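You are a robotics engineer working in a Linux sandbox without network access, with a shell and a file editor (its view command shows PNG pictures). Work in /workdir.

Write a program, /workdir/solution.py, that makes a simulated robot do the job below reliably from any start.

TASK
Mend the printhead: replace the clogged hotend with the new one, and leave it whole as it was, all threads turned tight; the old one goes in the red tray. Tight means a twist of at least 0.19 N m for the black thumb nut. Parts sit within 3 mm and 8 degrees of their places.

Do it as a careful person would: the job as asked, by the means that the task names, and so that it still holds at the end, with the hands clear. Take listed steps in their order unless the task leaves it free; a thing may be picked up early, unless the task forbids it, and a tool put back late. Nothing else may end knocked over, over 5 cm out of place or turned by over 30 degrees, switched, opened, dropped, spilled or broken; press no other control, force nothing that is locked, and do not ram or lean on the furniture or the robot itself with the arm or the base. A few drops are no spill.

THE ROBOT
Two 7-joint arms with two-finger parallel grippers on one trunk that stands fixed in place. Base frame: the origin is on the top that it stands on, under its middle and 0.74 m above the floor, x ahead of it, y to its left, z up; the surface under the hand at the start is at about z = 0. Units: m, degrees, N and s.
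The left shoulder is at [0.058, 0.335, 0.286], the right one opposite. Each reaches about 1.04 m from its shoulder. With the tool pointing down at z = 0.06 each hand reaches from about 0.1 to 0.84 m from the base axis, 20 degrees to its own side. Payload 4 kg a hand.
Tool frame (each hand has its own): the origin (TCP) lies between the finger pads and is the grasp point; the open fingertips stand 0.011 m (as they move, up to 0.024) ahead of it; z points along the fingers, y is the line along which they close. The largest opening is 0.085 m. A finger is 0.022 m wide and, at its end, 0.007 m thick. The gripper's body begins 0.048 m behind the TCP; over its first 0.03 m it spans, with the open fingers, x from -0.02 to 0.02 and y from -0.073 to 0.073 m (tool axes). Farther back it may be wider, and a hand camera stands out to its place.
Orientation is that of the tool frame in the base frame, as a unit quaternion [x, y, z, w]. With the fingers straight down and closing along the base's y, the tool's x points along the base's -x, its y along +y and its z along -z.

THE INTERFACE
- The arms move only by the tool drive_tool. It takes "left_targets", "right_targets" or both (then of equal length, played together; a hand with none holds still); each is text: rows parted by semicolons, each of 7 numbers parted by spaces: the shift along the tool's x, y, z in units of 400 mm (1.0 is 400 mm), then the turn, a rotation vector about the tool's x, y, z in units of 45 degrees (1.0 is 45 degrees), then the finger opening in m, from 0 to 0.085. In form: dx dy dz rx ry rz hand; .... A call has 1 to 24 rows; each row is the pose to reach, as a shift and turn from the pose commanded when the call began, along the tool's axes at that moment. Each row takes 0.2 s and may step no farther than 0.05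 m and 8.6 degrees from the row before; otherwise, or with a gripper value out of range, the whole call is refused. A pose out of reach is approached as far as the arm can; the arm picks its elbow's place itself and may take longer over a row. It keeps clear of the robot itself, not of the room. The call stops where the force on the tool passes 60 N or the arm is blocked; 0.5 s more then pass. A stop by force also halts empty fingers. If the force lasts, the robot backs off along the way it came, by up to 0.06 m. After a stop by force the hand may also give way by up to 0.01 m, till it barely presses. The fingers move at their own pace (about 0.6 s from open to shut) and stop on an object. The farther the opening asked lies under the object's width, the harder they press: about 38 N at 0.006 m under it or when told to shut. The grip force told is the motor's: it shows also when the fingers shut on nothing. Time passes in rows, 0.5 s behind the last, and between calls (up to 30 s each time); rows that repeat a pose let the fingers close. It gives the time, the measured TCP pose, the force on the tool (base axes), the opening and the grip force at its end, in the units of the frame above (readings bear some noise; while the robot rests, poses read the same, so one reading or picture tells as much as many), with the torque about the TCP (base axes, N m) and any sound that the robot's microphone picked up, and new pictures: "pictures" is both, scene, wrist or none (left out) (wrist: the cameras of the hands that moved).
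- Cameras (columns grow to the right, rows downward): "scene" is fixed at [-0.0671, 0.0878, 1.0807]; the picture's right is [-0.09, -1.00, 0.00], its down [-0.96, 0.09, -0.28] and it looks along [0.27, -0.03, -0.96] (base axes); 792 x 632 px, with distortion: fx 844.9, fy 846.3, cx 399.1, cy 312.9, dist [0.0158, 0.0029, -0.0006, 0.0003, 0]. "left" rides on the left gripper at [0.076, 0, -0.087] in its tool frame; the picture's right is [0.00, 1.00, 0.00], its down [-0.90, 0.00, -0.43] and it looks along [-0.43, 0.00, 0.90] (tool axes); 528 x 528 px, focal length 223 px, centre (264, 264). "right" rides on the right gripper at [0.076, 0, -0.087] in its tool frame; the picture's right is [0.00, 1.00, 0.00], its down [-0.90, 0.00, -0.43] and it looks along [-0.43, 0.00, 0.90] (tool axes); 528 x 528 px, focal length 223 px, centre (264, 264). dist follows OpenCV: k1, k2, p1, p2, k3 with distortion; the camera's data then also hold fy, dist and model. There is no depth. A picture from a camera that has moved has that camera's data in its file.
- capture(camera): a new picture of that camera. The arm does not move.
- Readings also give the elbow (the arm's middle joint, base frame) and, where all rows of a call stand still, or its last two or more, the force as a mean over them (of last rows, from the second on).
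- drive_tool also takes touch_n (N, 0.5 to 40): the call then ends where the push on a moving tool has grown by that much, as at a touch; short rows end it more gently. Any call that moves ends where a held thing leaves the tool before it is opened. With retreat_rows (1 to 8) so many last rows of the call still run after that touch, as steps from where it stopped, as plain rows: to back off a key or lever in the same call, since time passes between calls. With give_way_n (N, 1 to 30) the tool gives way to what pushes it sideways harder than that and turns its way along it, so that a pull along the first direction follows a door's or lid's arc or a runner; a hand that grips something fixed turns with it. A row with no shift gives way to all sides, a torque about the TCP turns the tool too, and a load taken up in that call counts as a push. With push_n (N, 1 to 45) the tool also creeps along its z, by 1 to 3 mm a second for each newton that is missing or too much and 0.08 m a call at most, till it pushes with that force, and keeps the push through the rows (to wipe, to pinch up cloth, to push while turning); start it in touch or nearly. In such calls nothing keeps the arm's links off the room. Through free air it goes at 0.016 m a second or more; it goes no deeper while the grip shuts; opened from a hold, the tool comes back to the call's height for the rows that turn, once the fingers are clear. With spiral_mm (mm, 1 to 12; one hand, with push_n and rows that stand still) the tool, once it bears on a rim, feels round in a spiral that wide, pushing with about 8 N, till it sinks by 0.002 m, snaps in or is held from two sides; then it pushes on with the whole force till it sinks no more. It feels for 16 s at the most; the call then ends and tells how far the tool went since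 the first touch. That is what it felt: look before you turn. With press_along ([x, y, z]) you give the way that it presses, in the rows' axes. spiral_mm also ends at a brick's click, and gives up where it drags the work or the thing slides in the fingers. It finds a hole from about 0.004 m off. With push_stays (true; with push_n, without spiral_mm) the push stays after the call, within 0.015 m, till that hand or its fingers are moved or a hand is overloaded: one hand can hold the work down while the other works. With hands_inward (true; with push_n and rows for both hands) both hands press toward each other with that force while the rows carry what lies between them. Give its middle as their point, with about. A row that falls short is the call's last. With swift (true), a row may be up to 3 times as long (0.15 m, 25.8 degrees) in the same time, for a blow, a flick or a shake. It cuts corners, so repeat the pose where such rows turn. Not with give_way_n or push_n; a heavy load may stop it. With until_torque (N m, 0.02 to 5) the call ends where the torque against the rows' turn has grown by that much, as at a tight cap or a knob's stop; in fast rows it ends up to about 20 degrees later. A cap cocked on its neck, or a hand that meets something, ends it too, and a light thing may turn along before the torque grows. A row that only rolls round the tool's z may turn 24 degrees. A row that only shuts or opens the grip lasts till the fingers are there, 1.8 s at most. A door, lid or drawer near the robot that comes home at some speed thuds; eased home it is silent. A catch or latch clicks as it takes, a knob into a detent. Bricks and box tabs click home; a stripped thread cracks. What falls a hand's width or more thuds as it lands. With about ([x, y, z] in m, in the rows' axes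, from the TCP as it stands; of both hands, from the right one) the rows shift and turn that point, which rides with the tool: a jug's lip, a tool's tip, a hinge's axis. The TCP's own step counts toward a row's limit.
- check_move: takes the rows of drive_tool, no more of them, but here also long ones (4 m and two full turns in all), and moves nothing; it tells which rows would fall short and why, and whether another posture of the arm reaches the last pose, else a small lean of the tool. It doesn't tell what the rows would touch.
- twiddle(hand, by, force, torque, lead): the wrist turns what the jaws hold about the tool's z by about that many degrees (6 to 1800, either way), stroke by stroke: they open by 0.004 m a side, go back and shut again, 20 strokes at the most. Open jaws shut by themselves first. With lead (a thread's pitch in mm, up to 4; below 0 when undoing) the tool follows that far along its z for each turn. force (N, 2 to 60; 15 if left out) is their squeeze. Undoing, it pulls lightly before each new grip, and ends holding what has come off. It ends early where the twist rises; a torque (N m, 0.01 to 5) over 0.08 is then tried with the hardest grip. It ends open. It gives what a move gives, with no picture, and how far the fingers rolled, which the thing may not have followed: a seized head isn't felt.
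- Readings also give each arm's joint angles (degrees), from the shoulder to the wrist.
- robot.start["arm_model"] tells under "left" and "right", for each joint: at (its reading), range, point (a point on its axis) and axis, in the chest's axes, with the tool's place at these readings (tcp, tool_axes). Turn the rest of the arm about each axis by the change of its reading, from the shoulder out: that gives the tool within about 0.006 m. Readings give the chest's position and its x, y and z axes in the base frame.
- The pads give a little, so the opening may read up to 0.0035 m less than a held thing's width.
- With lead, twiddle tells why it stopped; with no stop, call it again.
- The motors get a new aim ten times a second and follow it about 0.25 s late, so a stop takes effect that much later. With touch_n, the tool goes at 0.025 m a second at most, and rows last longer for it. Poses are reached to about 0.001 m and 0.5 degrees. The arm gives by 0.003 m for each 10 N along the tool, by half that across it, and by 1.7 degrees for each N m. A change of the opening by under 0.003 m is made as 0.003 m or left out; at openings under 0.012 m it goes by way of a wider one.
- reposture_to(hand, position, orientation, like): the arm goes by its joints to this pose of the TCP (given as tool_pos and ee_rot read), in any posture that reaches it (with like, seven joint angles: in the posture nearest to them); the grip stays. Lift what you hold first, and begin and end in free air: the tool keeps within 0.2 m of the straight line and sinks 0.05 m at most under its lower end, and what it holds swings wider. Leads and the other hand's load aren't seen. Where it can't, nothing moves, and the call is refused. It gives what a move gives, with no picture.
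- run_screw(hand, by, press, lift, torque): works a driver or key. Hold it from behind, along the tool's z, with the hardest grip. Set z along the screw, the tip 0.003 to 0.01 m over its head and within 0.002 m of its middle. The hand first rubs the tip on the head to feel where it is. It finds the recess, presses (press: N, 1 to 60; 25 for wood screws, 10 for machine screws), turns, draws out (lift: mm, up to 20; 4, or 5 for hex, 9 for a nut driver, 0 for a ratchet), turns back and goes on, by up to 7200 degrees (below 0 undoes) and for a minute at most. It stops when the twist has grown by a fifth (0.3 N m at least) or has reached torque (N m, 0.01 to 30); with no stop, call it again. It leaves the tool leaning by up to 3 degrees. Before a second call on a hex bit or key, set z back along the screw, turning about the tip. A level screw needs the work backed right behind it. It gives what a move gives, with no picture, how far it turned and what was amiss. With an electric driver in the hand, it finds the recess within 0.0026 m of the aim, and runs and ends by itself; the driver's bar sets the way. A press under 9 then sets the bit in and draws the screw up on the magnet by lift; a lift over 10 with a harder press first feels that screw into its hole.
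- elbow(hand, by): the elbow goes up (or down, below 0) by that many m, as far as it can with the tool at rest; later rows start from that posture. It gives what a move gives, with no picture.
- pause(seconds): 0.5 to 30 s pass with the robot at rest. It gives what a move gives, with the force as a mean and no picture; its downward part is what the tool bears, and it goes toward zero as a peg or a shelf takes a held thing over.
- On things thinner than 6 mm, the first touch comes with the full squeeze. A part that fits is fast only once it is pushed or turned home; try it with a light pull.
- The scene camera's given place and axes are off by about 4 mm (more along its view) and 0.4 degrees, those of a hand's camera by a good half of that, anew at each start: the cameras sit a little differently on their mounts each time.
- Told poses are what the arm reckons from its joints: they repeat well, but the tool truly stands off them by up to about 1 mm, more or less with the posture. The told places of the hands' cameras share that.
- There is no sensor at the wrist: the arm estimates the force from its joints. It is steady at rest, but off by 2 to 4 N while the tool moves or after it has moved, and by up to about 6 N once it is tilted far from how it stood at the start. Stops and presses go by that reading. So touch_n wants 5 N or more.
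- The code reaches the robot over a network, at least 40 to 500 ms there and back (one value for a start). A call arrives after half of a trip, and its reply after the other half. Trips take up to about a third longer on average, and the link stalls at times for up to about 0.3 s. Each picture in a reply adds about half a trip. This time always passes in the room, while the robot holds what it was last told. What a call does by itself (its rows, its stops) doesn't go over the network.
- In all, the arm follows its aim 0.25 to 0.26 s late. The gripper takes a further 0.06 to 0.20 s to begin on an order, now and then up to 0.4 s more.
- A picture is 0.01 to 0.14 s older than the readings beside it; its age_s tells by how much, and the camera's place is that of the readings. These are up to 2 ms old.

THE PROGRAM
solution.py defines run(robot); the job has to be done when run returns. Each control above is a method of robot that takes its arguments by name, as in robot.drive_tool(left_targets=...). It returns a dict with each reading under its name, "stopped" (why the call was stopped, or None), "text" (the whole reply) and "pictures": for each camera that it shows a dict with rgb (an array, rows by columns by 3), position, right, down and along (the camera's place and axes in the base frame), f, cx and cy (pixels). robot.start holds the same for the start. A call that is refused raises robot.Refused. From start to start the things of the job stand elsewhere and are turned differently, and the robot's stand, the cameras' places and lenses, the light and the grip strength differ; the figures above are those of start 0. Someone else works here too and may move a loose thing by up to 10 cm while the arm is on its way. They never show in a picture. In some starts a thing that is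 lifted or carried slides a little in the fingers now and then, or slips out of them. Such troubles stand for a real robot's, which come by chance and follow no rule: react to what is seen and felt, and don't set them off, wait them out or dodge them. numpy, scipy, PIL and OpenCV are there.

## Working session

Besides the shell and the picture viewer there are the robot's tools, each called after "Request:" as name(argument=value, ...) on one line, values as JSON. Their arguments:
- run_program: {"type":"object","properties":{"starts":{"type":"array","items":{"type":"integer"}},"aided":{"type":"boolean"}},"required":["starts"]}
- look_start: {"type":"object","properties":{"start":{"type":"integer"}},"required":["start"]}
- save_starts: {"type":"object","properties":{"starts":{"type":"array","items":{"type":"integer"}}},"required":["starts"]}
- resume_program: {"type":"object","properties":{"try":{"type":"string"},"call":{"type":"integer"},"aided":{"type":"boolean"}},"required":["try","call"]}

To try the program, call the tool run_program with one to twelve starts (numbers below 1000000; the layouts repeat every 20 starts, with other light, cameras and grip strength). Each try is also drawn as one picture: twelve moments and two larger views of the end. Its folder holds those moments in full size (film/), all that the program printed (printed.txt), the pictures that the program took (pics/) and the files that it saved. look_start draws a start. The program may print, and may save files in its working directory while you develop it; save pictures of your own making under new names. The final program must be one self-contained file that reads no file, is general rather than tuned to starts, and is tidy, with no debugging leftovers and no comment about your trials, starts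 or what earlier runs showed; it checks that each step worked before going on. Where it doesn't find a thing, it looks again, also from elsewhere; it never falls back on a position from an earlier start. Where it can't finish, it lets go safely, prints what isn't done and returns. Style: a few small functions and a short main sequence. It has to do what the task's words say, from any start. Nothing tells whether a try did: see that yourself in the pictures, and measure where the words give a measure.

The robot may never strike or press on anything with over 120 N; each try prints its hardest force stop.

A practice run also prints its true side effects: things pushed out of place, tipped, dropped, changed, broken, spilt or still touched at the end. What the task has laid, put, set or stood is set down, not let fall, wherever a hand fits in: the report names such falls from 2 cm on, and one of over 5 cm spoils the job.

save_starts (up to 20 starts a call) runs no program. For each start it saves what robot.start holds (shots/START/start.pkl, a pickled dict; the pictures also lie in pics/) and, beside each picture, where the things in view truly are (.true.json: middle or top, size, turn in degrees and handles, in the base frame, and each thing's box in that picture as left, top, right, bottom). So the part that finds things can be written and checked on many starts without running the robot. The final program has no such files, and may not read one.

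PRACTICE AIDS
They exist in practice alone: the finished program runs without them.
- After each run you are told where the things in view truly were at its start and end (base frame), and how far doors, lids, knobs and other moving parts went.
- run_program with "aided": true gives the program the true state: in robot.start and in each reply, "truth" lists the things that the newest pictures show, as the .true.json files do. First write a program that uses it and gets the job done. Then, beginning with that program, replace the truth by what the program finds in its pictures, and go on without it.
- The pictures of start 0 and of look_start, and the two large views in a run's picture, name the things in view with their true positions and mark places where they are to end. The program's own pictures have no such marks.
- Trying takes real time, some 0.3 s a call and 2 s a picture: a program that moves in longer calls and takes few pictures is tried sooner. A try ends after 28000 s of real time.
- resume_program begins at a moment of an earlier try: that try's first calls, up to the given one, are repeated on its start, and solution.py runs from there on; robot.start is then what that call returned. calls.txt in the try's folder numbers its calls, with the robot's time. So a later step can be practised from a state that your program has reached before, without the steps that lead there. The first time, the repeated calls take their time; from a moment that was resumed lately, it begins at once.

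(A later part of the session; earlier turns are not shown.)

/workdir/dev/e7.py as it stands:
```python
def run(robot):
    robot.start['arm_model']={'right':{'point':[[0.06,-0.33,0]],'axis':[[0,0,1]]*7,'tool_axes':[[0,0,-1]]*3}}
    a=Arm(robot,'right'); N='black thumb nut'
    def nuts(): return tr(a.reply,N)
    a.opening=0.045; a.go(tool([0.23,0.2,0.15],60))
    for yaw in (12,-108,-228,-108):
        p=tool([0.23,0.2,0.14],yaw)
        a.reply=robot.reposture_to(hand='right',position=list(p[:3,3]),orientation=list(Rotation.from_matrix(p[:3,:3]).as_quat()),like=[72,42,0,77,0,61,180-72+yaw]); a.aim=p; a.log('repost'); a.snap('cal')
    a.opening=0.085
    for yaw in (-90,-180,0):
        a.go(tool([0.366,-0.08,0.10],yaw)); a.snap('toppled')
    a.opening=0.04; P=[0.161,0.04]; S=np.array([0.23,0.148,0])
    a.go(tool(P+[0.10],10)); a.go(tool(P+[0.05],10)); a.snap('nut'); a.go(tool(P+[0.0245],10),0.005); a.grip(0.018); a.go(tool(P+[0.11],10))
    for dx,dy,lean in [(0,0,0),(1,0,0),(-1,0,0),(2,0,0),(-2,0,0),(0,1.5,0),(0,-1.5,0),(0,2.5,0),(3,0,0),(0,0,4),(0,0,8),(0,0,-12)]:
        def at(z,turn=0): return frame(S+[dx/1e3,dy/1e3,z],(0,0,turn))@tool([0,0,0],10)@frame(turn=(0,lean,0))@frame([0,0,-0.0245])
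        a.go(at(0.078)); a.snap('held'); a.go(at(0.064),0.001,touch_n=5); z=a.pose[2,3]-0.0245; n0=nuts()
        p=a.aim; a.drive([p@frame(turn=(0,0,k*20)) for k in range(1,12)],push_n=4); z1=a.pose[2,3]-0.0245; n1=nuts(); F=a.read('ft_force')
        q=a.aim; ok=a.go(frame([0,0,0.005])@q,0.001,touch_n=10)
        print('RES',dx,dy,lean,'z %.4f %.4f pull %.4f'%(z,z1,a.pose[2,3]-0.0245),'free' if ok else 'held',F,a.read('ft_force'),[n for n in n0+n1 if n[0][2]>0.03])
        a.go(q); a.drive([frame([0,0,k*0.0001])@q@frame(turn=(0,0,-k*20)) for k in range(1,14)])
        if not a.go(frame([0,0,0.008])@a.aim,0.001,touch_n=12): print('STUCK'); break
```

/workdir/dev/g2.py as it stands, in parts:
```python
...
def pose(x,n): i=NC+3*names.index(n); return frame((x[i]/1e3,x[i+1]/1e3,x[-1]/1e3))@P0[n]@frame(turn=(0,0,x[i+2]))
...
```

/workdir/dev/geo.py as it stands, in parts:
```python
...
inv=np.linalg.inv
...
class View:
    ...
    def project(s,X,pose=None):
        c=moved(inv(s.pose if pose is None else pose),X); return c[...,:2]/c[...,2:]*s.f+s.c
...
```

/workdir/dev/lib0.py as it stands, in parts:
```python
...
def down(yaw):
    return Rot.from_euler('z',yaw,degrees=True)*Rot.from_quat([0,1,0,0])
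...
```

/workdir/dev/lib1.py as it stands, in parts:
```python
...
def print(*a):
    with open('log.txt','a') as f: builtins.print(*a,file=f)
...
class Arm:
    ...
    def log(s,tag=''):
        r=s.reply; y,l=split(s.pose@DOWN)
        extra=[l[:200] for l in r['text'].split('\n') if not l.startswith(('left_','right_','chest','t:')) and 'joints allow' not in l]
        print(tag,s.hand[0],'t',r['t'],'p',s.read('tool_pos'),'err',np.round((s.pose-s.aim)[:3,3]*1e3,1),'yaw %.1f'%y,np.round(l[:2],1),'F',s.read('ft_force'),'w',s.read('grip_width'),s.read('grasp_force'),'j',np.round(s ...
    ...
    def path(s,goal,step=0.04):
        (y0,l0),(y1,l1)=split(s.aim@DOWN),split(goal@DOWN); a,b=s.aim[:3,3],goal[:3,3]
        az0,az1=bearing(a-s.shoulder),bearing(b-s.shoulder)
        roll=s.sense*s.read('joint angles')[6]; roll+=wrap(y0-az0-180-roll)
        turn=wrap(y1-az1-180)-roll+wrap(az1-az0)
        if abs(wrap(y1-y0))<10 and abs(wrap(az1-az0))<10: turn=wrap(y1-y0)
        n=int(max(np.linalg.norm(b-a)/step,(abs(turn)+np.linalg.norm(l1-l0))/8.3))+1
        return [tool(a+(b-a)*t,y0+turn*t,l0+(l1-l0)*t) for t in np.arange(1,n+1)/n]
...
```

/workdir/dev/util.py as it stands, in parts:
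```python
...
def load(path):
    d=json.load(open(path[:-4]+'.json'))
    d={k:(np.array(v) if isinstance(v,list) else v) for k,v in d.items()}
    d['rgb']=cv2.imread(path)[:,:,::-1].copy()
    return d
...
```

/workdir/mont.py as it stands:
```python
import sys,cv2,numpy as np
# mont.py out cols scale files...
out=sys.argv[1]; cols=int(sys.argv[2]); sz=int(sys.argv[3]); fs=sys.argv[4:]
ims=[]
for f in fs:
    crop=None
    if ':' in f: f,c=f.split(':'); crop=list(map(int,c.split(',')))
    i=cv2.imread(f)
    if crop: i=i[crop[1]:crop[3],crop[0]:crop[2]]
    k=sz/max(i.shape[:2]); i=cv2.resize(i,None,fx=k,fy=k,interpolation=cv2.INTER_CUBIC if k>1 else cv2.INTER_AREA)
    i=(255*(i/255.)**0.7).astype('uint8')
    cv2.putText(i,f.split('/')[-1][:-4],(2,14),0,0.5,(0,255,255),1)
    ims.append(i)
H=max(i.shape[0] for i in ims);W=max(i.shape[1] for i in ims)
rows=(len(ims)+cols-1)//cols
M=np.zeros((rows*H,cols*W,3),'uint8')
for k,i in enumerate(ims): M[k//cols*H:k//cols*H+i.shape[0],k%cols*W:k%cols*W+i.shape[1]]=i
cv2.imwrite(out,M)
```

View /workdir/v/a.png

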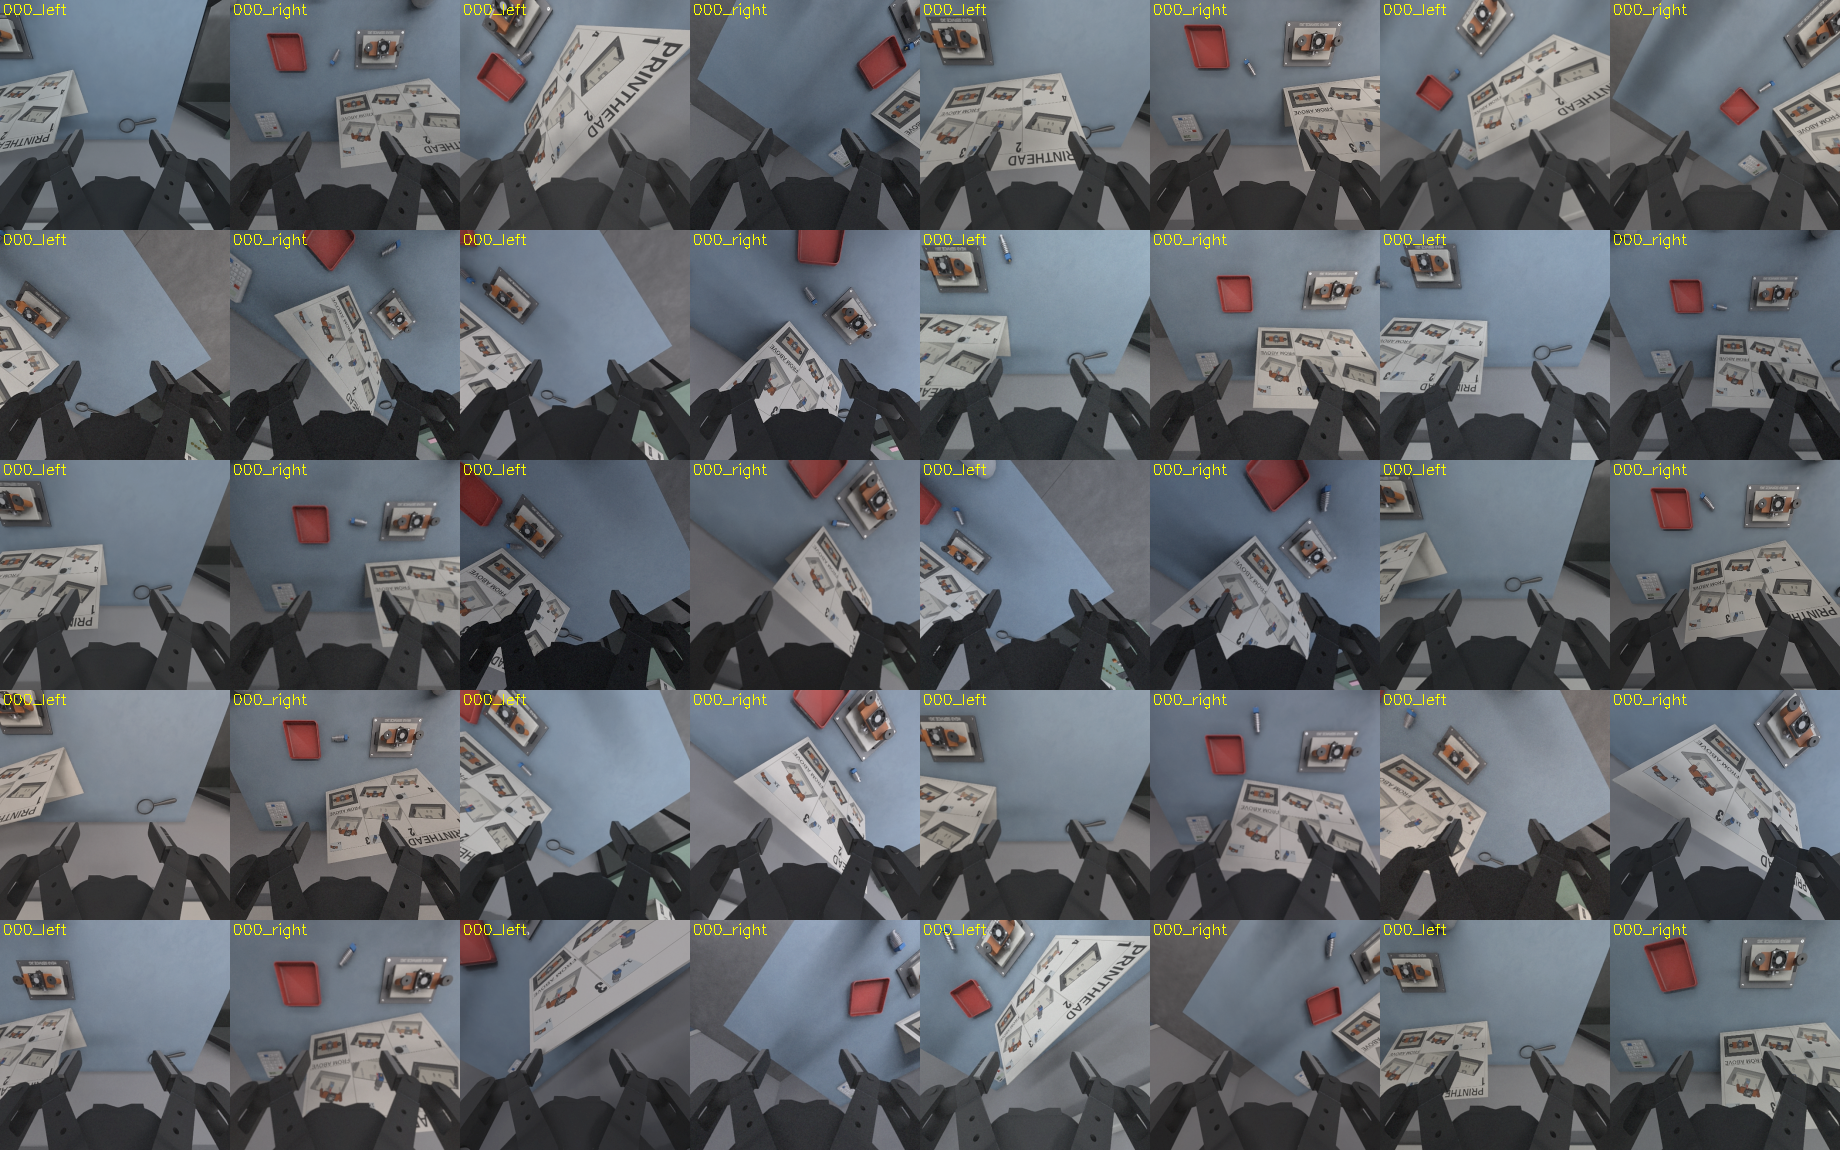

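View /workdir/v/b.png

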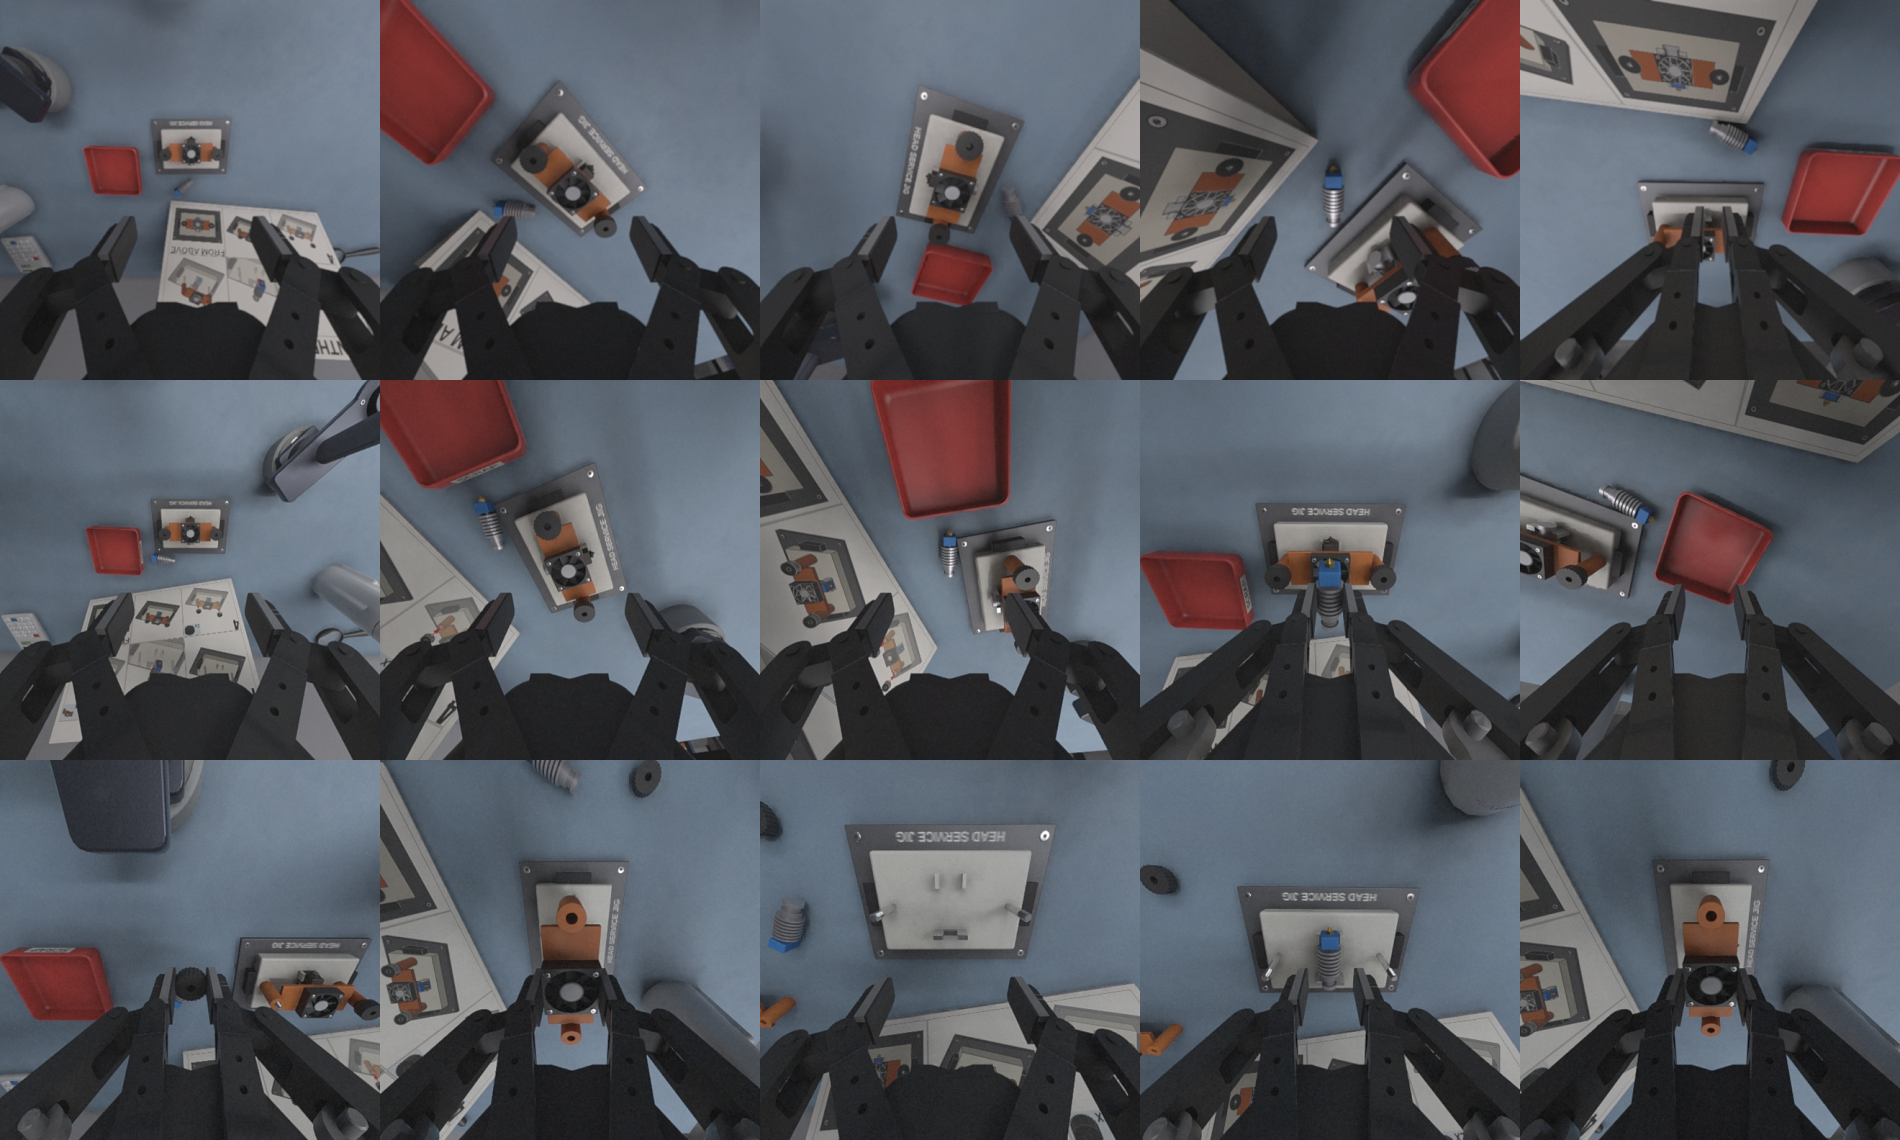

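```bash
cd /workdir && python3 - <<'E'
import pickle,cv2,numpy as np,sys
sys.path.insert(0,'dev')
from geo import *
S=pickle.load(open('runs/008_start0/shots.pkl','rb'))
print([(i,s['tag']) for i,s in enumerate(S)])
v=View(S[19]['pic']); 
for t in S[19]['truth']: print(t)
n=[t for t in S[19]['truth'] if 'nut' in t['name'] and t['tilt']>20][0]
u=v.project(np.array(n['centre'])).astype(int); print(u, np.linalg.norm(v.pose[:3,3]-n['centre']))
cv2.imwrite('v/n.png',S[19]['pic']['rgb'][:,:,::-1][u[1]-30:u[1]+30,u[0]-30:u[0]+30])
for k in (0,1,2,3): cv2.imwrite(f'v/c{k}.png',S[k]['pic']['rgb'][:,:,::-1])
E
python3 mont.py v/a.png 4 470 v/n.png runs/004_start0/pics/104_right.png:180,120,360,300 runs/004_start0/pics/106_right.png:150,130,390,370 runs/004_start0/pics/108_right.png:150,130,390,370 shots/5/pics/000_scene.png:150,0,480,330 shots/13/pics/000_scene.png:120,30,470,380 shots/9/pics/000_scene.png:0,0,270,270 runs/004_start0/pics/085_right.png:170,160,360,350; grep -n -i -B1 -A3 'twiddle' runs/003_start0/calls.txt | head -40; python3 -c "import scipy,numpy,sys,cv2;print(scipy.__version__,numpy.__version__,sys.version,cv2.__version__)"
```

```text
[(0, 'cal'), (1, 'cal'), (2, 'cal'), (3, 'cal'), (4, 'toppled'), (5, 'toppled'), (6, 'toppled'), (7, 'nut'), (8, 'held'), (9, 'held'), (10, 'held'), (11, 'held'), (12, 'held'), (13, 'held'), (14, 'held'), (15, 'held'), (16, 'held'), (17, 'held'), (18, 'held'), (19, 'held')]
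{'name': 'new hotend', 'centre': [0.229, 0.2, 0.037], 'size': [0.022, 0.064, 0.022], 'yaw': -90.0, 'tilt': 0, 'foot_top_z': [0.026, 0.048]}
{'name': 'fan cover', 'centre': [0.366, -0.08, 0.017], 'size': [0.122, 0.04, 0.04], 'yaw': -90.0, 'tilt': 63, 'foot_top_z': [-0.01, 0.043]}
{'name': 'black thumb nut', 'centre': [0.171, -0.03, 0.007], 'size': [0.025, 0.025, 0.014], 'yaw': -90.0, 'tilt': 0, 'foot_top_z': [0.0, 0.014]}
{'name': 'black thumb nut', 'centre': [0.374, 0.175, 0.013], 'size': [0.025, 0.025, 0.014], 'yaw': 108.0, 'tilt': 90, 'foot_top_z': [-0.004, 0.029]}
{'name': 'clogged hotend', 'centre': [0.253, -0.141, 0.015], 'size': [0.022, 0.064, 0.022], 'yaw': -90.0, 'tilt': 0, 'foot_top_z': [0.004, 0.026]}
{'name': 'head scrap', 'top': [0.24, -0.15, 0.004], 'size': [0.114, 0.114], 'yaw': -90.0}
{'name': 'leaflet', 'centre': [0.468, 0.251, 0.133], 'size': [0.42, 0.193, 0.265], 'yaw': -79.0, 'tilt': 0, 'foot_top_z': [0.0, 0.265]}
{'name': 'red tray', 'centre': [0.24, -0.15, 0.014], 'size': [0.12, 0.12, 0.028], 'yaw': -90.0, 'tilt': 0, 'foot_top_z': [0.0, 0.028]}
{'name': 'magnifying glass', 'centre': [0.58, 0.72, 0.009], 'size': [0.19, 0.083, 0.018], 'yaw': -75.0, 'tilt': 0, 'foot_top_z': [0.0, 0.018], 'handles': [[0.568, 0.766, 0.009]]}
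[265 341] 0.2916866469346857
17-17 17.9 s capture
18:18 89.4 s twiddle
19-19 89.6 s capture
20:20 161.2 s twiddle
21-21 161.4 s capture
22:22 232.5 s twiddle
23-23 232.8 s capture
24:24 254.1 s twiddle
25-25 254.3 s capture
26-26 255.9 s drive_tool
27-27 256.1 s capture
--
37-37 270.9 s drive_tool
38:38 342.3 s twiddle
39-39 342.5 s capture
40:40 412.9 s twiddle
41-41 413.2 s capture
42:42 481.5 s twiddle
43-43 481.8 s capture
44-44 483.2 s drive_tool
45-45 483.4 s capture
1.16.1 2.3.5 3.13.15 (main, Aug  5 2026, 12:25:43) [GCC 15.3.0] 4.12.0
```

View /workdir/v/a.png

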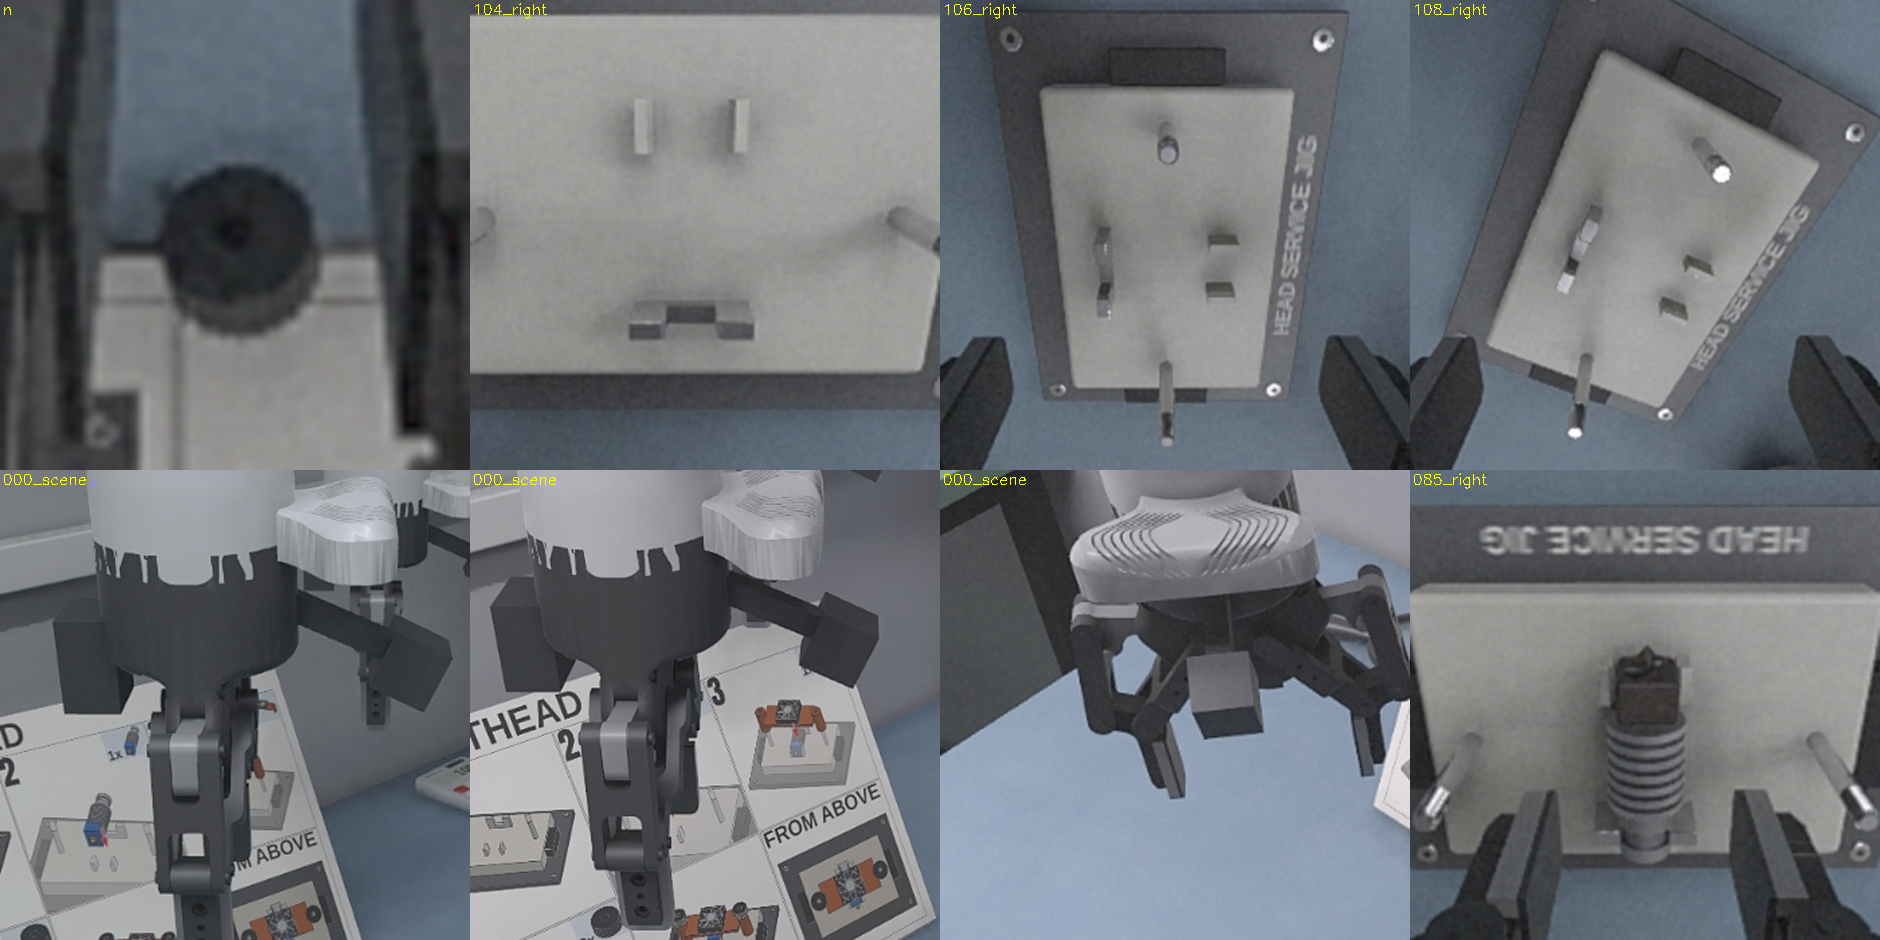

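```bash
mkdir -p /workdir/src && cd /workdir/src && cat > a_see.py <<'E'
"""Mend the printhead: swap the clogged hotend for the new one and close the head up again.

Each part is modelled as a few convex solids. The models serve to find the parts in the
pictures, to measure how they sit in the fingers, and to keep the hand clear of them.
Poses are 4 x 4 matrices in m, angles are in degrees, and the models are drawn in mm.
"""
from dataclasses import dataclass
from functools import cached_property, lru_cache
from itertools import product

import cv2
import numpy as np
from numpy.linalg import inv, norm
from scipy import ndimage
from scipy.spatial import ConvexHull
from scipy.spatial.transform import Rotation

MM = 0.001


# ---------------------------------------------------------------- poses

def frame(at=(0, 0, 0), turn=(0, 0, 0)):
    """The pose (or poses) with this origin and rotation vector."""
    at, turn = np.broadcast_arrays(at, turn)
    pose = np.zeros(at.shape[:-1] + (4, 4))
    pose[..., :3, :3] = Rotation.from_rotvec(np.radians(turn)).as_matrix()
    pose[..., :3, 3], pose[..., 3, 3] = at, 1
    return pose


def moved(pose, points):
    return np.asarray(points) @ pose[..., :3, :3].swapaxes(-1, -2) + pose[..., None, :3, 3]


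def rotvec(pose):
    return Rotation.from_matrix(pose[:3, :3]).as_rotvec(degrees=True)


def spin(yaw):
    return frame(turn=np.multiply.outer(yaw, (0, 0, 1)))


def raised(pose, height):
    return frame((0, 0, height)) @ pose


def tilt(pose):
    return np.degrees(np.arccos(np.clip(pose[2, 2], -1, 1)))


def split(pose):
    """A pose's turn as a yaw followed by a lean about a level axis."""
    axis = np.array([-pose[1, 2], pose[0, 2], 0])
    lean = axis / max(norm(axis), 1e-12) * tilt(pose)
    return rotvec(frame(turn=-lean) @ pose)[2], lean


def wrap(angle):
    return (angle + 180) % 360 - 180


DOWN = frame(turn=(0, 180, 0))


def tool(at, yaw, lean=(0, 0, 0)):
    """A tool pose with the fingers down."""
    return frame(at, lean) @ spin(yaw) @ DOWN


# ---------------------------------------------------------------- models

# Log brightness, blue against red, and green against both, all relative to the table top:
# the mean of each, then its spread.
COLOURS = {
    "table": ((0.0, 0.0, 0.0), (0.6, 0.08, 0.06)),
    "hand": ((-1.1, -0.23, -0.02), (0.6, 0.12, 0.08)),
    "blue": ((-0.35, 0.72, 0.0), (0.7, 0.27, 0.2)),
    "orange": ((-0.45, -1.15, -0.07), (0.7, 0.33, 0.15)),
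    "red": ((-0.55, -1.25, -0.45), (0.7, 0.35, 0.15)),
    "brass": ((-0.4, -0.9, 0.1), (0.7, 0.35, 0.2)),
    "brown": ((-0.75, -0.38, -0.03), (0.4, 0.12, 0.08)),
    "white": ((0.2, -0.33, -0.01), (0.45, 0.09, 0.07)),
    "grey": ((-0.3, -0.24, -0.02), (0.5, 0.09, 0.07)),
    "metal": ((-0.05, -0.22, -0.02), (0.7, 0.09, 0.07)),
    "dark": ((-0.85, -0.25, -0.02), (0.55, 0.11, 0.08)),
    "black": ((-1.2, -0.25, -0.02), (0.55, 0.12, 0.08)),
}
NAMES = list(COLOURS)
TABLE, HAND = 0, 1


def both(half):
    return -half, half


def box(x, y, z):
    return np.array(list(product(x, y, z)), float)


def disc(diameter, z, x=0):
    rim = 0.504 * diameter * np.exp(2j * np.pi * np.arange(20) / 20)
    return np.array([(x + p.real, p.imag, height) for height in z for p in rim])


def shaft(diameter, y):
    return disc(diameter, y)[:, [0, 2, 1]]


class Shape:
    """Convex solids, each given as its colour and its corners in mm."""

    def __init__(self, *solids, spacing=2.5):
        hulls = [ConvexHull(corners * MM) for _, corners in solids]
        planes = [np.unique(hull.equations.round(7), axis=0) for hull in hulls]
        self.solids = solids
        self.colours = np.array([NAMES.index(colour) for colour, _ in solids])
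        self.planes, self.first = np.vstack(planes), np.cumsum([0, *map(len, planes[:-1])])
        self.edges = np.array([(*sample, colour) for hull, colour in zip(hulls, self.colours)
                               for sample in self.sample_edges(hull, spacing * MM)])
        self.points = np.vstack([self.edges[:, :3], *(hull.points for hull in hulls)])
        self.radius = norm(self.points, axis=1).max()

    @staticmethod
    def sample_edges(hull, spacing):
        """Points along the edges, each with the edge's direction and its two faces' normals."""
        for (face, corner), other in np.ndenumerate(hull.neighbors):
            one, two = hull.equations[[face, other], :3]
            if face < other and one @ two < 0.9999:
                a, b = hull.points[np.delete(hull.simplices[face], corner)]
                count = round(norm(b - a) / spacing + 0.3)
                for k in range(count):
                    yield *(a + (b - a) * (k + 0.5) / count), *(b - a) / norm(b - a), *one, *two

    def cast(self, eye, rays):
        """The colour and depth that each ray meets first; the depth is infinite for a miss."""
        colour, depth = np.zeros(len(rays), int), np.full(len(rays), np.inf)
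        near = norm(np.cross(rays, eye), axis=1) < self.radius * norm(rays, axis=1)
        slope = rays[near] @ self.planes[:, :3].T + 1e-12
        meets = -(self.planes[:, :3] @ eye + self.planes[:, 3]) / slope
        enters = np.maximum.reduceat(np.where(slope < 0, meets, 0), self.first, axis=1)
        leaves = np.minimum.reduceat(np.where(slope > 0, meets, np.inf), self.first, axis=1)
        enters[enters >= leaves] = np.inf
        colour[near], depth[near] = self.colours[enters.argmin(1)], enters.min(1)
        return colour, depth

    def distance(self, points):
        outside = points @ self.planes[:, :3].T + self.planes[:, 3]
        return np.maximum.reduceat(outside, self.first, axis=1).min(1)

    @cached_property
    def aspects(self):
        """How the shape looks from many sides: samples on it and on a rim around it."""
        rng = np.random.default_rng(0)
        grid = np.mgrid[-1.3:1.3:48j, -1.3:1.3:48j, 0:1].reshape(3, -1).T * self.radius
        aspects = []
        for axes in Rotation.random(300, rng).as_matrix():
            eye, rays = 0.3 * axes[2], grid @ axes - 0.3 * axes[2]
            colour, depth = self.cast(eye, rays)
            gap, nearest = ndimage.distance_transform_edt(
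                np.isinf(depth).reshape(48, 48), return_indices=True)
            on, rim = np.flatnonzero(gap == 0), np.flatnonzero((gap > 0) & (gap <= 3))
            chosen = np.r_[np.resize(rng.permutation(on), 140), rng.choice(rim, 60)]
            source = (48 * nearest[0] + nearest[1]).ravel()[chosen]
            aspects.append((axes[2], eye + rays[chosen] * depth[source, None],
                            colour[source] + len(NAMES) * (source != chosen),
                            np.repeat([len(on) / 140, len(rim) / 60], [140, 60])))
        sides, points, labels, areas = map(np.array, zip(*aspects))
        return sides, points, labels, areas / areas[:, :140].sum(1).mean()


def hotend_shape(block_colour):
    return Shape((block_colour, box(both(7.6), (-26, -14.2), both(10))),
                 ("metal", shaft(21.2, (-11.3, 13.4))), ("metal", shaft(15.5, (13.4, 32))),
                 ("brass", np.vstack([shaft(7, (-26, -28.5)), (0, -32, 0)])))


def fingertip(opening):
    """How far the fingertips stand ahead of the TCP, both in mm."""
    return np.sqrt(57.15 ** 2 - (opening / 2 - 5.2) ** 2) - 33.15


@lru_cache
def hand_shape(opening):
    half, tip = opening / 2, fingertip(opening)
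    pad = box(both(11), (half, half + 7.5), (tip - 38, tip))
    link = np.vstack([box(both(11), (half + 7, half + 13), [tip - 15]),
                      box(both(14), (half, half + 24), [tip - 43]),
                      box(both(20), (5, 73), (-72, -95))])
    return Shape(*[("hand", solid * (1, side, 1)) for solid in (pad, link) for side in (-1, 1)],
                 ("hand", box(both(18), both(20), (-72, -48))), ("hand", disc(86, (-140, -72))),
                 ("hand", box((-62, -38), both(16), (-115, -65))),
                 ("hand", box((78, 98), both(16), (-118, -84))),
                 ("hand", box((-45, 85), both(48), (-175, -140))), spacing=5)


STUDS = (-52, 52)
JIG = Shape(("white", box(both(65.6), both(43.6), (7, 24.9))),
            ("grey", box(both(90.2), both(65.1), (0, 7.3))),
            *[("dark", box((66 * s, 77.8 * s), both(19.6), (8, 21.7))) for s in (-1, 1)],
            *[("white", box((9 * s, 12 * s), (-27, -16), (24, 36))) for s in (-1, 1)],
            *[("white", box((7 * s, 16 * s), (22, 26.5), (24, 40))) for s in (-1, 1)],
            *[("white", disc(6, (24, 70), x)) for x in STUDS], spacing=4)
COVER = Shape(("orange", box(both(44.3), both(19.7), (6.2, 8.5))),
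              *[("orange", disc(17.3, (-20, 16.6), x)) for x in STUDS],
              ("dark", box(both(20), both(20), (8.5, 19.7))), ("metal", disc(15.6, (19.7, 19.8))),
              *[("black", disc(7.5, (-20.1, 16.7), x)) for x in STUDS])
NUT = Shape(("dark", disc(24.4, (-2.9, 7))), ("dark", disc(15, (-7, -2.9))),
            ("black", disc(6, (-7.1, 7.1))), spacing=2)
OLD_HOTEND, NEW_HOTEND = hotend_shape("brown"), hotend_shape("blue")
TRAY = Shape(("red", box(both(58), both(58), (0, 4))),
             *[("red", box((57 * s, 60 * s), both(57), (0, 28))) for s in (-1, 1)],
             *[("red", box(both(57), (57 * s, 60 * s), (0, 28))) for s in (-1, 1)], spacing=4)

# Where the parts sit on the jig, in mm.
HOTEND_SEAT, COVER_SEAT, NUT_SEATS = (0, -1.1, 37), (0, 0, 46), [(x, 0, 69) for x in STUDS]
HEAD = Shape(*[(colour, corners + seat)
               for shape, seat in [(COVER, COVER_SEAT), (OLD_HOTEND, HOTEND_SEAT), (JIG, 0),
                                   *product([NUT], NUT_SEATS)]
               for colour, corners in shape.solids], spacing=3)


# ---------------------------------------------------------------- seeing

class View:
    """A picture with its camera, and the hand that shows in it."""

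    def __init__(self, picture, mount=np.eye(4), hand=None):
        self.hand = [hand] if hand else []
        self.focal = np.array([picture["f"], picture.get("fy", picture["f"])])
        self.middle = np.array([picture["cx"], picture["cy"]]) - 0.5
        axes = np.array([picture["right"], picture["down"], picture["along"]]).T
        self.pose = frame(picture["position"], rotvec(axes)) @ mount
        self.image = cv2.GaussianBlur(np.float32(picture["rgb"]), (0, 0), 0.7)

    @cached_property
    def likeness(self):
        """For each colour, a map of how much the pixels look like it, from 0 to 1."""
        mix = np.float32([[1 / 3, -1, -0.5], [1 / 3, 0, 1], [1 / 3, 1, -0.5]])
        tone = np.log(cv2.GaussianBlur(self.image, (0, 0), 0.7) + 8) @ mix
        coarse = cv2.resize(tone, (64, 64), interpolation=cv2.INTER_AREA).reshape(-1, 3)
        tone -= np.median(coarse[coarse[:, 1] > np.percentile(coarse[:, 1], 95) - 0.1], axis=0)
        return np.float32([np.exp(-0.5 * (((tone - mean) / spread) ** 2).sum(2))
                           for mean, spread in np.float32(list(COLOURS.values()))])

    def pixels(self, points):
        """Where points given in the camera's own frame fall in the picture."""
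        return points[..., :2] / np.maximum(points[..., 2:], MM) * self.focal + self.middle

    def cells(self, points):
        """Row and column of such points; those out of view land on the picture's border."""
        size = np.array(self.image.shape[1::-1])
        cells = np.clip(self.pixels(points) + 0.5, 0, size - 1).astype(int)
        return cells[..., 1], cells[..., 0]

    def rays(self, pixels):
        return np.c_[(pixels - self.middle) / self.focal, np.ones(len(pixels))]

    def trace(self, things, pixels):
        """The colour and depth that the hand and these (shape, pose) pairs give the pixels."""
        colour, depth = np.full(len(pixels), TABLE), np.full(len(pixels), np.inf)
        for shape, pose in things + self.hand:
            camera = inv(pose) @ self.pose
            met, far = shape.cast(camera[:3, 3], self.rays(pixels) @ camera[:3, :3].T)
            colour, depth = np.where(far < depth, met, colour), np.minimum(far, depth)
        return colour, depth

    def surprise(self, others):
        """Maps of how much better each colour explains the pixels than the known things do,
        followed by the same as penalties for a shape's rim, and the known things' depth."""
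        rows, columns = self.image.shape[:2]
        pixels = np.mgrid[0:rows:2, 0:columns:2][::-1].reshape(2, -1).T + 0.5
        colour, depth = [image.reshape(rows // 2, -1).repeat(2, 0).repeat(2, 1)
                         for image in self.trace(others, pixels)]
        gain = self.likeness - np.take_along_axis(self.likeness, colour[None], 0) - 0.1
        gain *= ndimage.binary_erosion(colour != HAND)
        return np.vstack([gain, -np.maximum(gain, 0)]), depth

    def outline(self, shape, pose, others):
        """The shape's visible contour: its points, their pixels and the normals there."""
        local = inv(self.pose) @ pose
        sight = inv(local)[:3, 3] - shape.edges[:, :3]
        facing = [(sight * shape.edges[:, k:k + 3]).sum(1) for k in (6, 9)]
        edges = shape.edges[facing[0] * facing[1] < 0]
        points = moved(local, edges[:, :3])
        pixels = self.pixels(points)
        along = self.pixels(moved(local, edges[:, :3] + MM * edges[:, 3:6])) - pixels
        normals = along[:, ::-1] * (1, -1) / norm(along, axis=1, keepdims=True)
        colours, depths = zip(*[self.trace([(shape, pose), *others], pixels + side * normals)
                                for side in (-1, 1)])
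        shown = (np.equal(colours, edges[:, 12]).sum(0) == 1) & np.not_equal(colours, HAND).all(0)
        shown &= np.min(depths, axis=0) > points[:, 2] - 15 * MM
        shown &= (abs(pixels - self.middle) < self.middle - 8).all(1)
        return edges[shown, :3], pixels[shown], normals[shown]

    def edge_offsets(self, pixels, normals, reach):
        """How far along each normal the likeliest edge lies, and whether there is one."""
        steps = np.arange(-reach - 1, reach + 1.01, 0.25)
        lines = pixels[:, None] + steps[:, None] * normals[:, None]
        beside = normals[:, None, ::-1] * (1, -1)
        profile = np.mean([cv2.remap(self.image, np.float32(lines + k * beside), None,
                                     cv2.INTER_CUBIC) for k in (-1, 0, 1)], axis=0)
        change, steps = norm(profile[:, 8:] - profile[:, :-8], axis=2), steps[4:-4]
        peak = (change == ndimage.maximum_filter1d(change, 3)) & (abs(steps) < reach)
        contrast = peak * np.minimum(change / (profile[:, 4:-4].mean(2) + 15), 0.5)
        return steps[(contrast * np.exp(-(steps / reach) ** 2)).argmax(1)], contrast.max(1) > 0.1


def colour_score(shape, poses, view, gain, depth):
    """How much of what is unexplained in a view the shape would explain at each pose."""
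    sides, points, labels, areas = shape.aspects
    local = inv(view.pose) @ poses
    side = (inv(local)[:, :3, 3] @ sides.T).argmax(1)
    points = moved(local, points[side])
    rows, columns = view.cells(points)
    in_front = points[..., 2] < depth[rows, columns] + 3 * MM
    return (gain[labels[side], rows, columns] * in_front * areas[side]).sum(1)


def hunt(shape, guesses, views, others, step):
    """From many guesses, climb to the pose whose colours suit the views best."""
    rng = np.random.default_rng(0)
    maps = [(view, *view.surprise(others)) for view in views]

    def score(poses):
        return np.mean([colour_score(shape, poses, *each) for each in maps], axis=0)

    poses, scores = guesses, np.concatenate([score(some) for some in np.array_split(guesses, 20)])
    for keep, size in zip(np.geomspace(250, 4, 16).astype(int), np.geomspace(1, 0.15, 16)):
        poses = poses[np.argsort(-scores)[:keep]]
        jolts = rng.normal(size=(1500 // len(poses), len(poses), 6)) * step * size
        jolts[0] = 0
        jolts = jolts.reshape(-1, 6)
        trials = np.resize(poses, (len(jolts), 4, 4)) @ frame(jolts[:, :3] * MM, jolts[:, 3:])
        results = score(trials)
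        best = results.reshape(-1, len(poses)).argmax(0) * len(poses) + np.arange(len(poses))
        poses, scores = trials[best], results[best]
    return poses[scores.argmax()], scores.max()


def fit(shape, pose, views, others, slack, camera_slack=(0,) * 6):
    """Lay the shape's contour on the pictures' edges. The slack (mm and degrees) tells how far
    the pose, and the camera on its mount, may be off. Also gives the share of contour matched."""
    scale = np.r_[slack, camera_slack] * np.tile(np.repeat([MM, 1], 3), 2)
    cameras, change = [view.pose for view in views], np.zeros(12)
    for reach in (7, 5, 4, 3, 2, 2, 1.5, 1.5):
        trials = (change + 0.001 * np.eye(13, 12, -1)) * scale
        poses, mounts = pose @ frame(*np.hsplit(trials, 4)[:2]), frame(*np.hsplit(trials, 4)[2:])
        slopes, misses, matched = [np.eye(12)], [-change], [[False] * 5]
        for view, camera in zip(views, cameras):
            view.pose = camera @ mounts[0]
            points, pixels, normals = view.outline(shape, poses[0], others)
            if len(points):
                offsets, found = view.edge_offsets(pixels, normals, reach)
                weights = found / np.hypot(1, 3 * offsets / reach)
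                shifts = view.pixels(moved(inv(camera @ mounts[1:]) @ poses[1:], points)) - pixels
                slopes.append(((shifts * normals).sum(2) / 0.001 * weights).T)
                misses.append(offsets * weights)
                matched.append(found & (abs(offsets) <= 1))
        change += np.linalg.lstsq(np.vstack(slopes), np.concatenate(misses), rcond=None)[0]
    return poses[0], np.concatenate(matched).mean()
E
cd /workdir && cat > dev/tools.py <<'E'
import sys; sys.path.insert(0,'/workdir/src')
from a_see import *
import json,pickle,time
np.set_printoptions(suppress=True,precision=2,linewidth=170)
def rpose(r,h): return frame(r[h+'_tool_pos'],Rotation.from_quat(r[h+'_ee_rot']).as_rotvec(degrees=True))
def start_views(s):
    st=pickle.load(open(f'/workdir/shots/{s}/start.pkl','rb'))
    return [View(st['pictures']['scene'])]+[View(st['pictures'][h],hand=(hand_shape(85),rpose(st,h))) for h in ('left','right')]
def start_truth(s):
    th={}
    for c in ['scene','left','right']:
        for t in json.load(open(f'/workdir/shots/{s}/pics/000_{c}.true.json'))['things']:
            if 'centre' in t: th[t['name']]=frame(t['centre'],(0,0,t['yaw']))
    return th
def sview(S,mount=np.eye(4)): return View(S['pic'],mount,(hand_shape(round(S['width']*1e3)),S['tool']))
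def err(a,b):
    d=inv(b)@a; return np.r_[d[:3,3]*1e3,rotvec(d)].round(1)
def draw(v,items,others=[],size=380,half=None):
    im=(255*(np.clip(v.image[:,:,::-1],0,255)/255.)**0.65).astype('uint8')
    c=(inv(v.pose)@items[0][1])[:3,3]
    if half is None: half=int(np.clip(items[0][0].radius*1.5/max(c[2],.05)*v.focal[0]+10,20,264))
    o=np.clip(v.pixels(c)-half,0,np.array(im.shape[1::-1])-2*half).astype(int); k=size/(2*half)
    im=cv2.resize(im[o[1]:o[1]+2*half,o[0]:o[0]+2*half],(size,size),interpolation=cv2.INTER_CUBIC)
    for sh,p in items:
        for q in v.outline(sh,p,others)[1]: cv2.circle(im,tuple(np.round((q-o+0.5)*k-0.5).astype(int)),1,(0,255,0),-1)
    return im
def sheet(ims,cols,name='/workdir/v/a.png'):
    ims=list(ims)+[ims[0]*0]*(-len(ims)%cols)
    cv2.imwrite(name,np.vstack([np.hstack(ims[k:k+cols]) for k in range(0,len(ims),cols)]))
E
cat > dev/t1.py <<'E'
from tools import *
rng=np.random.default_rng(0)
N=20000
for s in range(20):
    V=start_views(s); T=start_truth(s); t=time.time()
    G=frame(rng.uniform((0.05,-0.55,0),(0.75,0.55,0),(N,3)))@spin(rng.uniform(-180,180,N))
    p,sc=hunt(HEAD,G,V,[],(10,10,0,0,0,12))
    q,sq=hunt(TRAY,G,V,[(HEAD,p)],(10,10,0,0,0,12))
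    far=G[norm(G[:,:2,3]-p[:2,3],axis=1)>0.1]
    p2,s2=hunt(HEAD,far,V,[(HEAD,p)],(10,10,0,0,0,12))
    print(s,'%.2f (%.2f)'%(sc,s2),err(p,T['fan cover'])[[0,1,5]],'tray %.2f'%sq,err(q,T['red tray'])[[0,1,5]] if 'red tray' in T else q[:2,3],'%.1f'%(time.time()-t),flush=True)
E
cd dev && python3 t1.py
```

```text
0 0.56 (0.42) [  1.7   1.7 177.7] tray 0.66 [  8.6   5.8 177.5] 7.1
1 0.53 (0.32) [-2.3 -1.2  0.2] tray 0.95 [ 6.3 -1.6 -3.2] 5.5
2 0.78 (0.38) [-1.5  0.5 -1.1] tray 0.34 [  3.9  -5.6 178. ] 5.4
3 0.72 (0.37) [  -4.4   -1.9 -178.5] tray 1.08 [  -4.9    0.6 -178.2] 5.8
4 0.73 (0.34) [-0.5 -1.5  1.4] tray 0.45 [ -0.2  -0.6 -89. ] 5.2
5 0.69 (0.37) [  4.4  -0.6 179.6] tray 0.51 [  2.   -5.2 177.9] 5.3
6 0.57 (0.41) [-3.4  0.7 -0.8] tray 0.55 [-4.7  1.9 -2. ] 5.4
7 0.40 (0.62) [ 84.6 358.1 -42.2] tray 0.57 [-0.7  4.7  0.7] 5.3
8 0.69 (0.38) [ 1.1 -1.6  1.1] tray 0.73 [   3.     1.4 -178.2] 5.4
9 0.71 (0.37) [-0.1 -0.3  1.4] tray 0.76 [-2.3 -3.2 88.8] 5.7
10 0.63 (0.39) [  -2.     2.6 -178.5] tray 0.73 [ 7.6  1.7 -0.6] 5.4
11 0.80 (0.38) [  1.3   2.9 178.7] tray 0.74 [  2.9   3.3 179.6] 6.0
12 0.50 (0.34) [ -1.2   1.1 176.6] tray 0.46 [ -2.6  -1.9 174.7] 6.1
13 0.73 (0.39) [   2.9    1.7 -179.4] tray 0.49 [-2.3  2.5 90.1] 6.5
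14 0.73 (0.42) [  0.1   1.6 178.9] tray 0.70 [  2.7   6.8 -90.3] 5.8
15 0.76 (0.40) [  0.8  -0.3 178.4] tray 0.31 [ 0.07 -0.14] 5.9
16 0.79 (0.40) [-2.4 -1.2 -1.8] tray 0.74 [  -5.4   -0.1 -177.9] 6.2
17 0.31 (0.28) [   1.7    0.5 -178.9] tray 0.72 [   7.    -2.2 -171. ] 6.0
18 0.59 (0.30) [-5.  -3.3 -0.5] tray 0.87 [ 2.6 -1.4 90.6] 6.5
19 0.74 (0.39) [ -1.1  -1.  178.5] tray 0.68 [   2.1   -0.8 -179.1] 5.9
```

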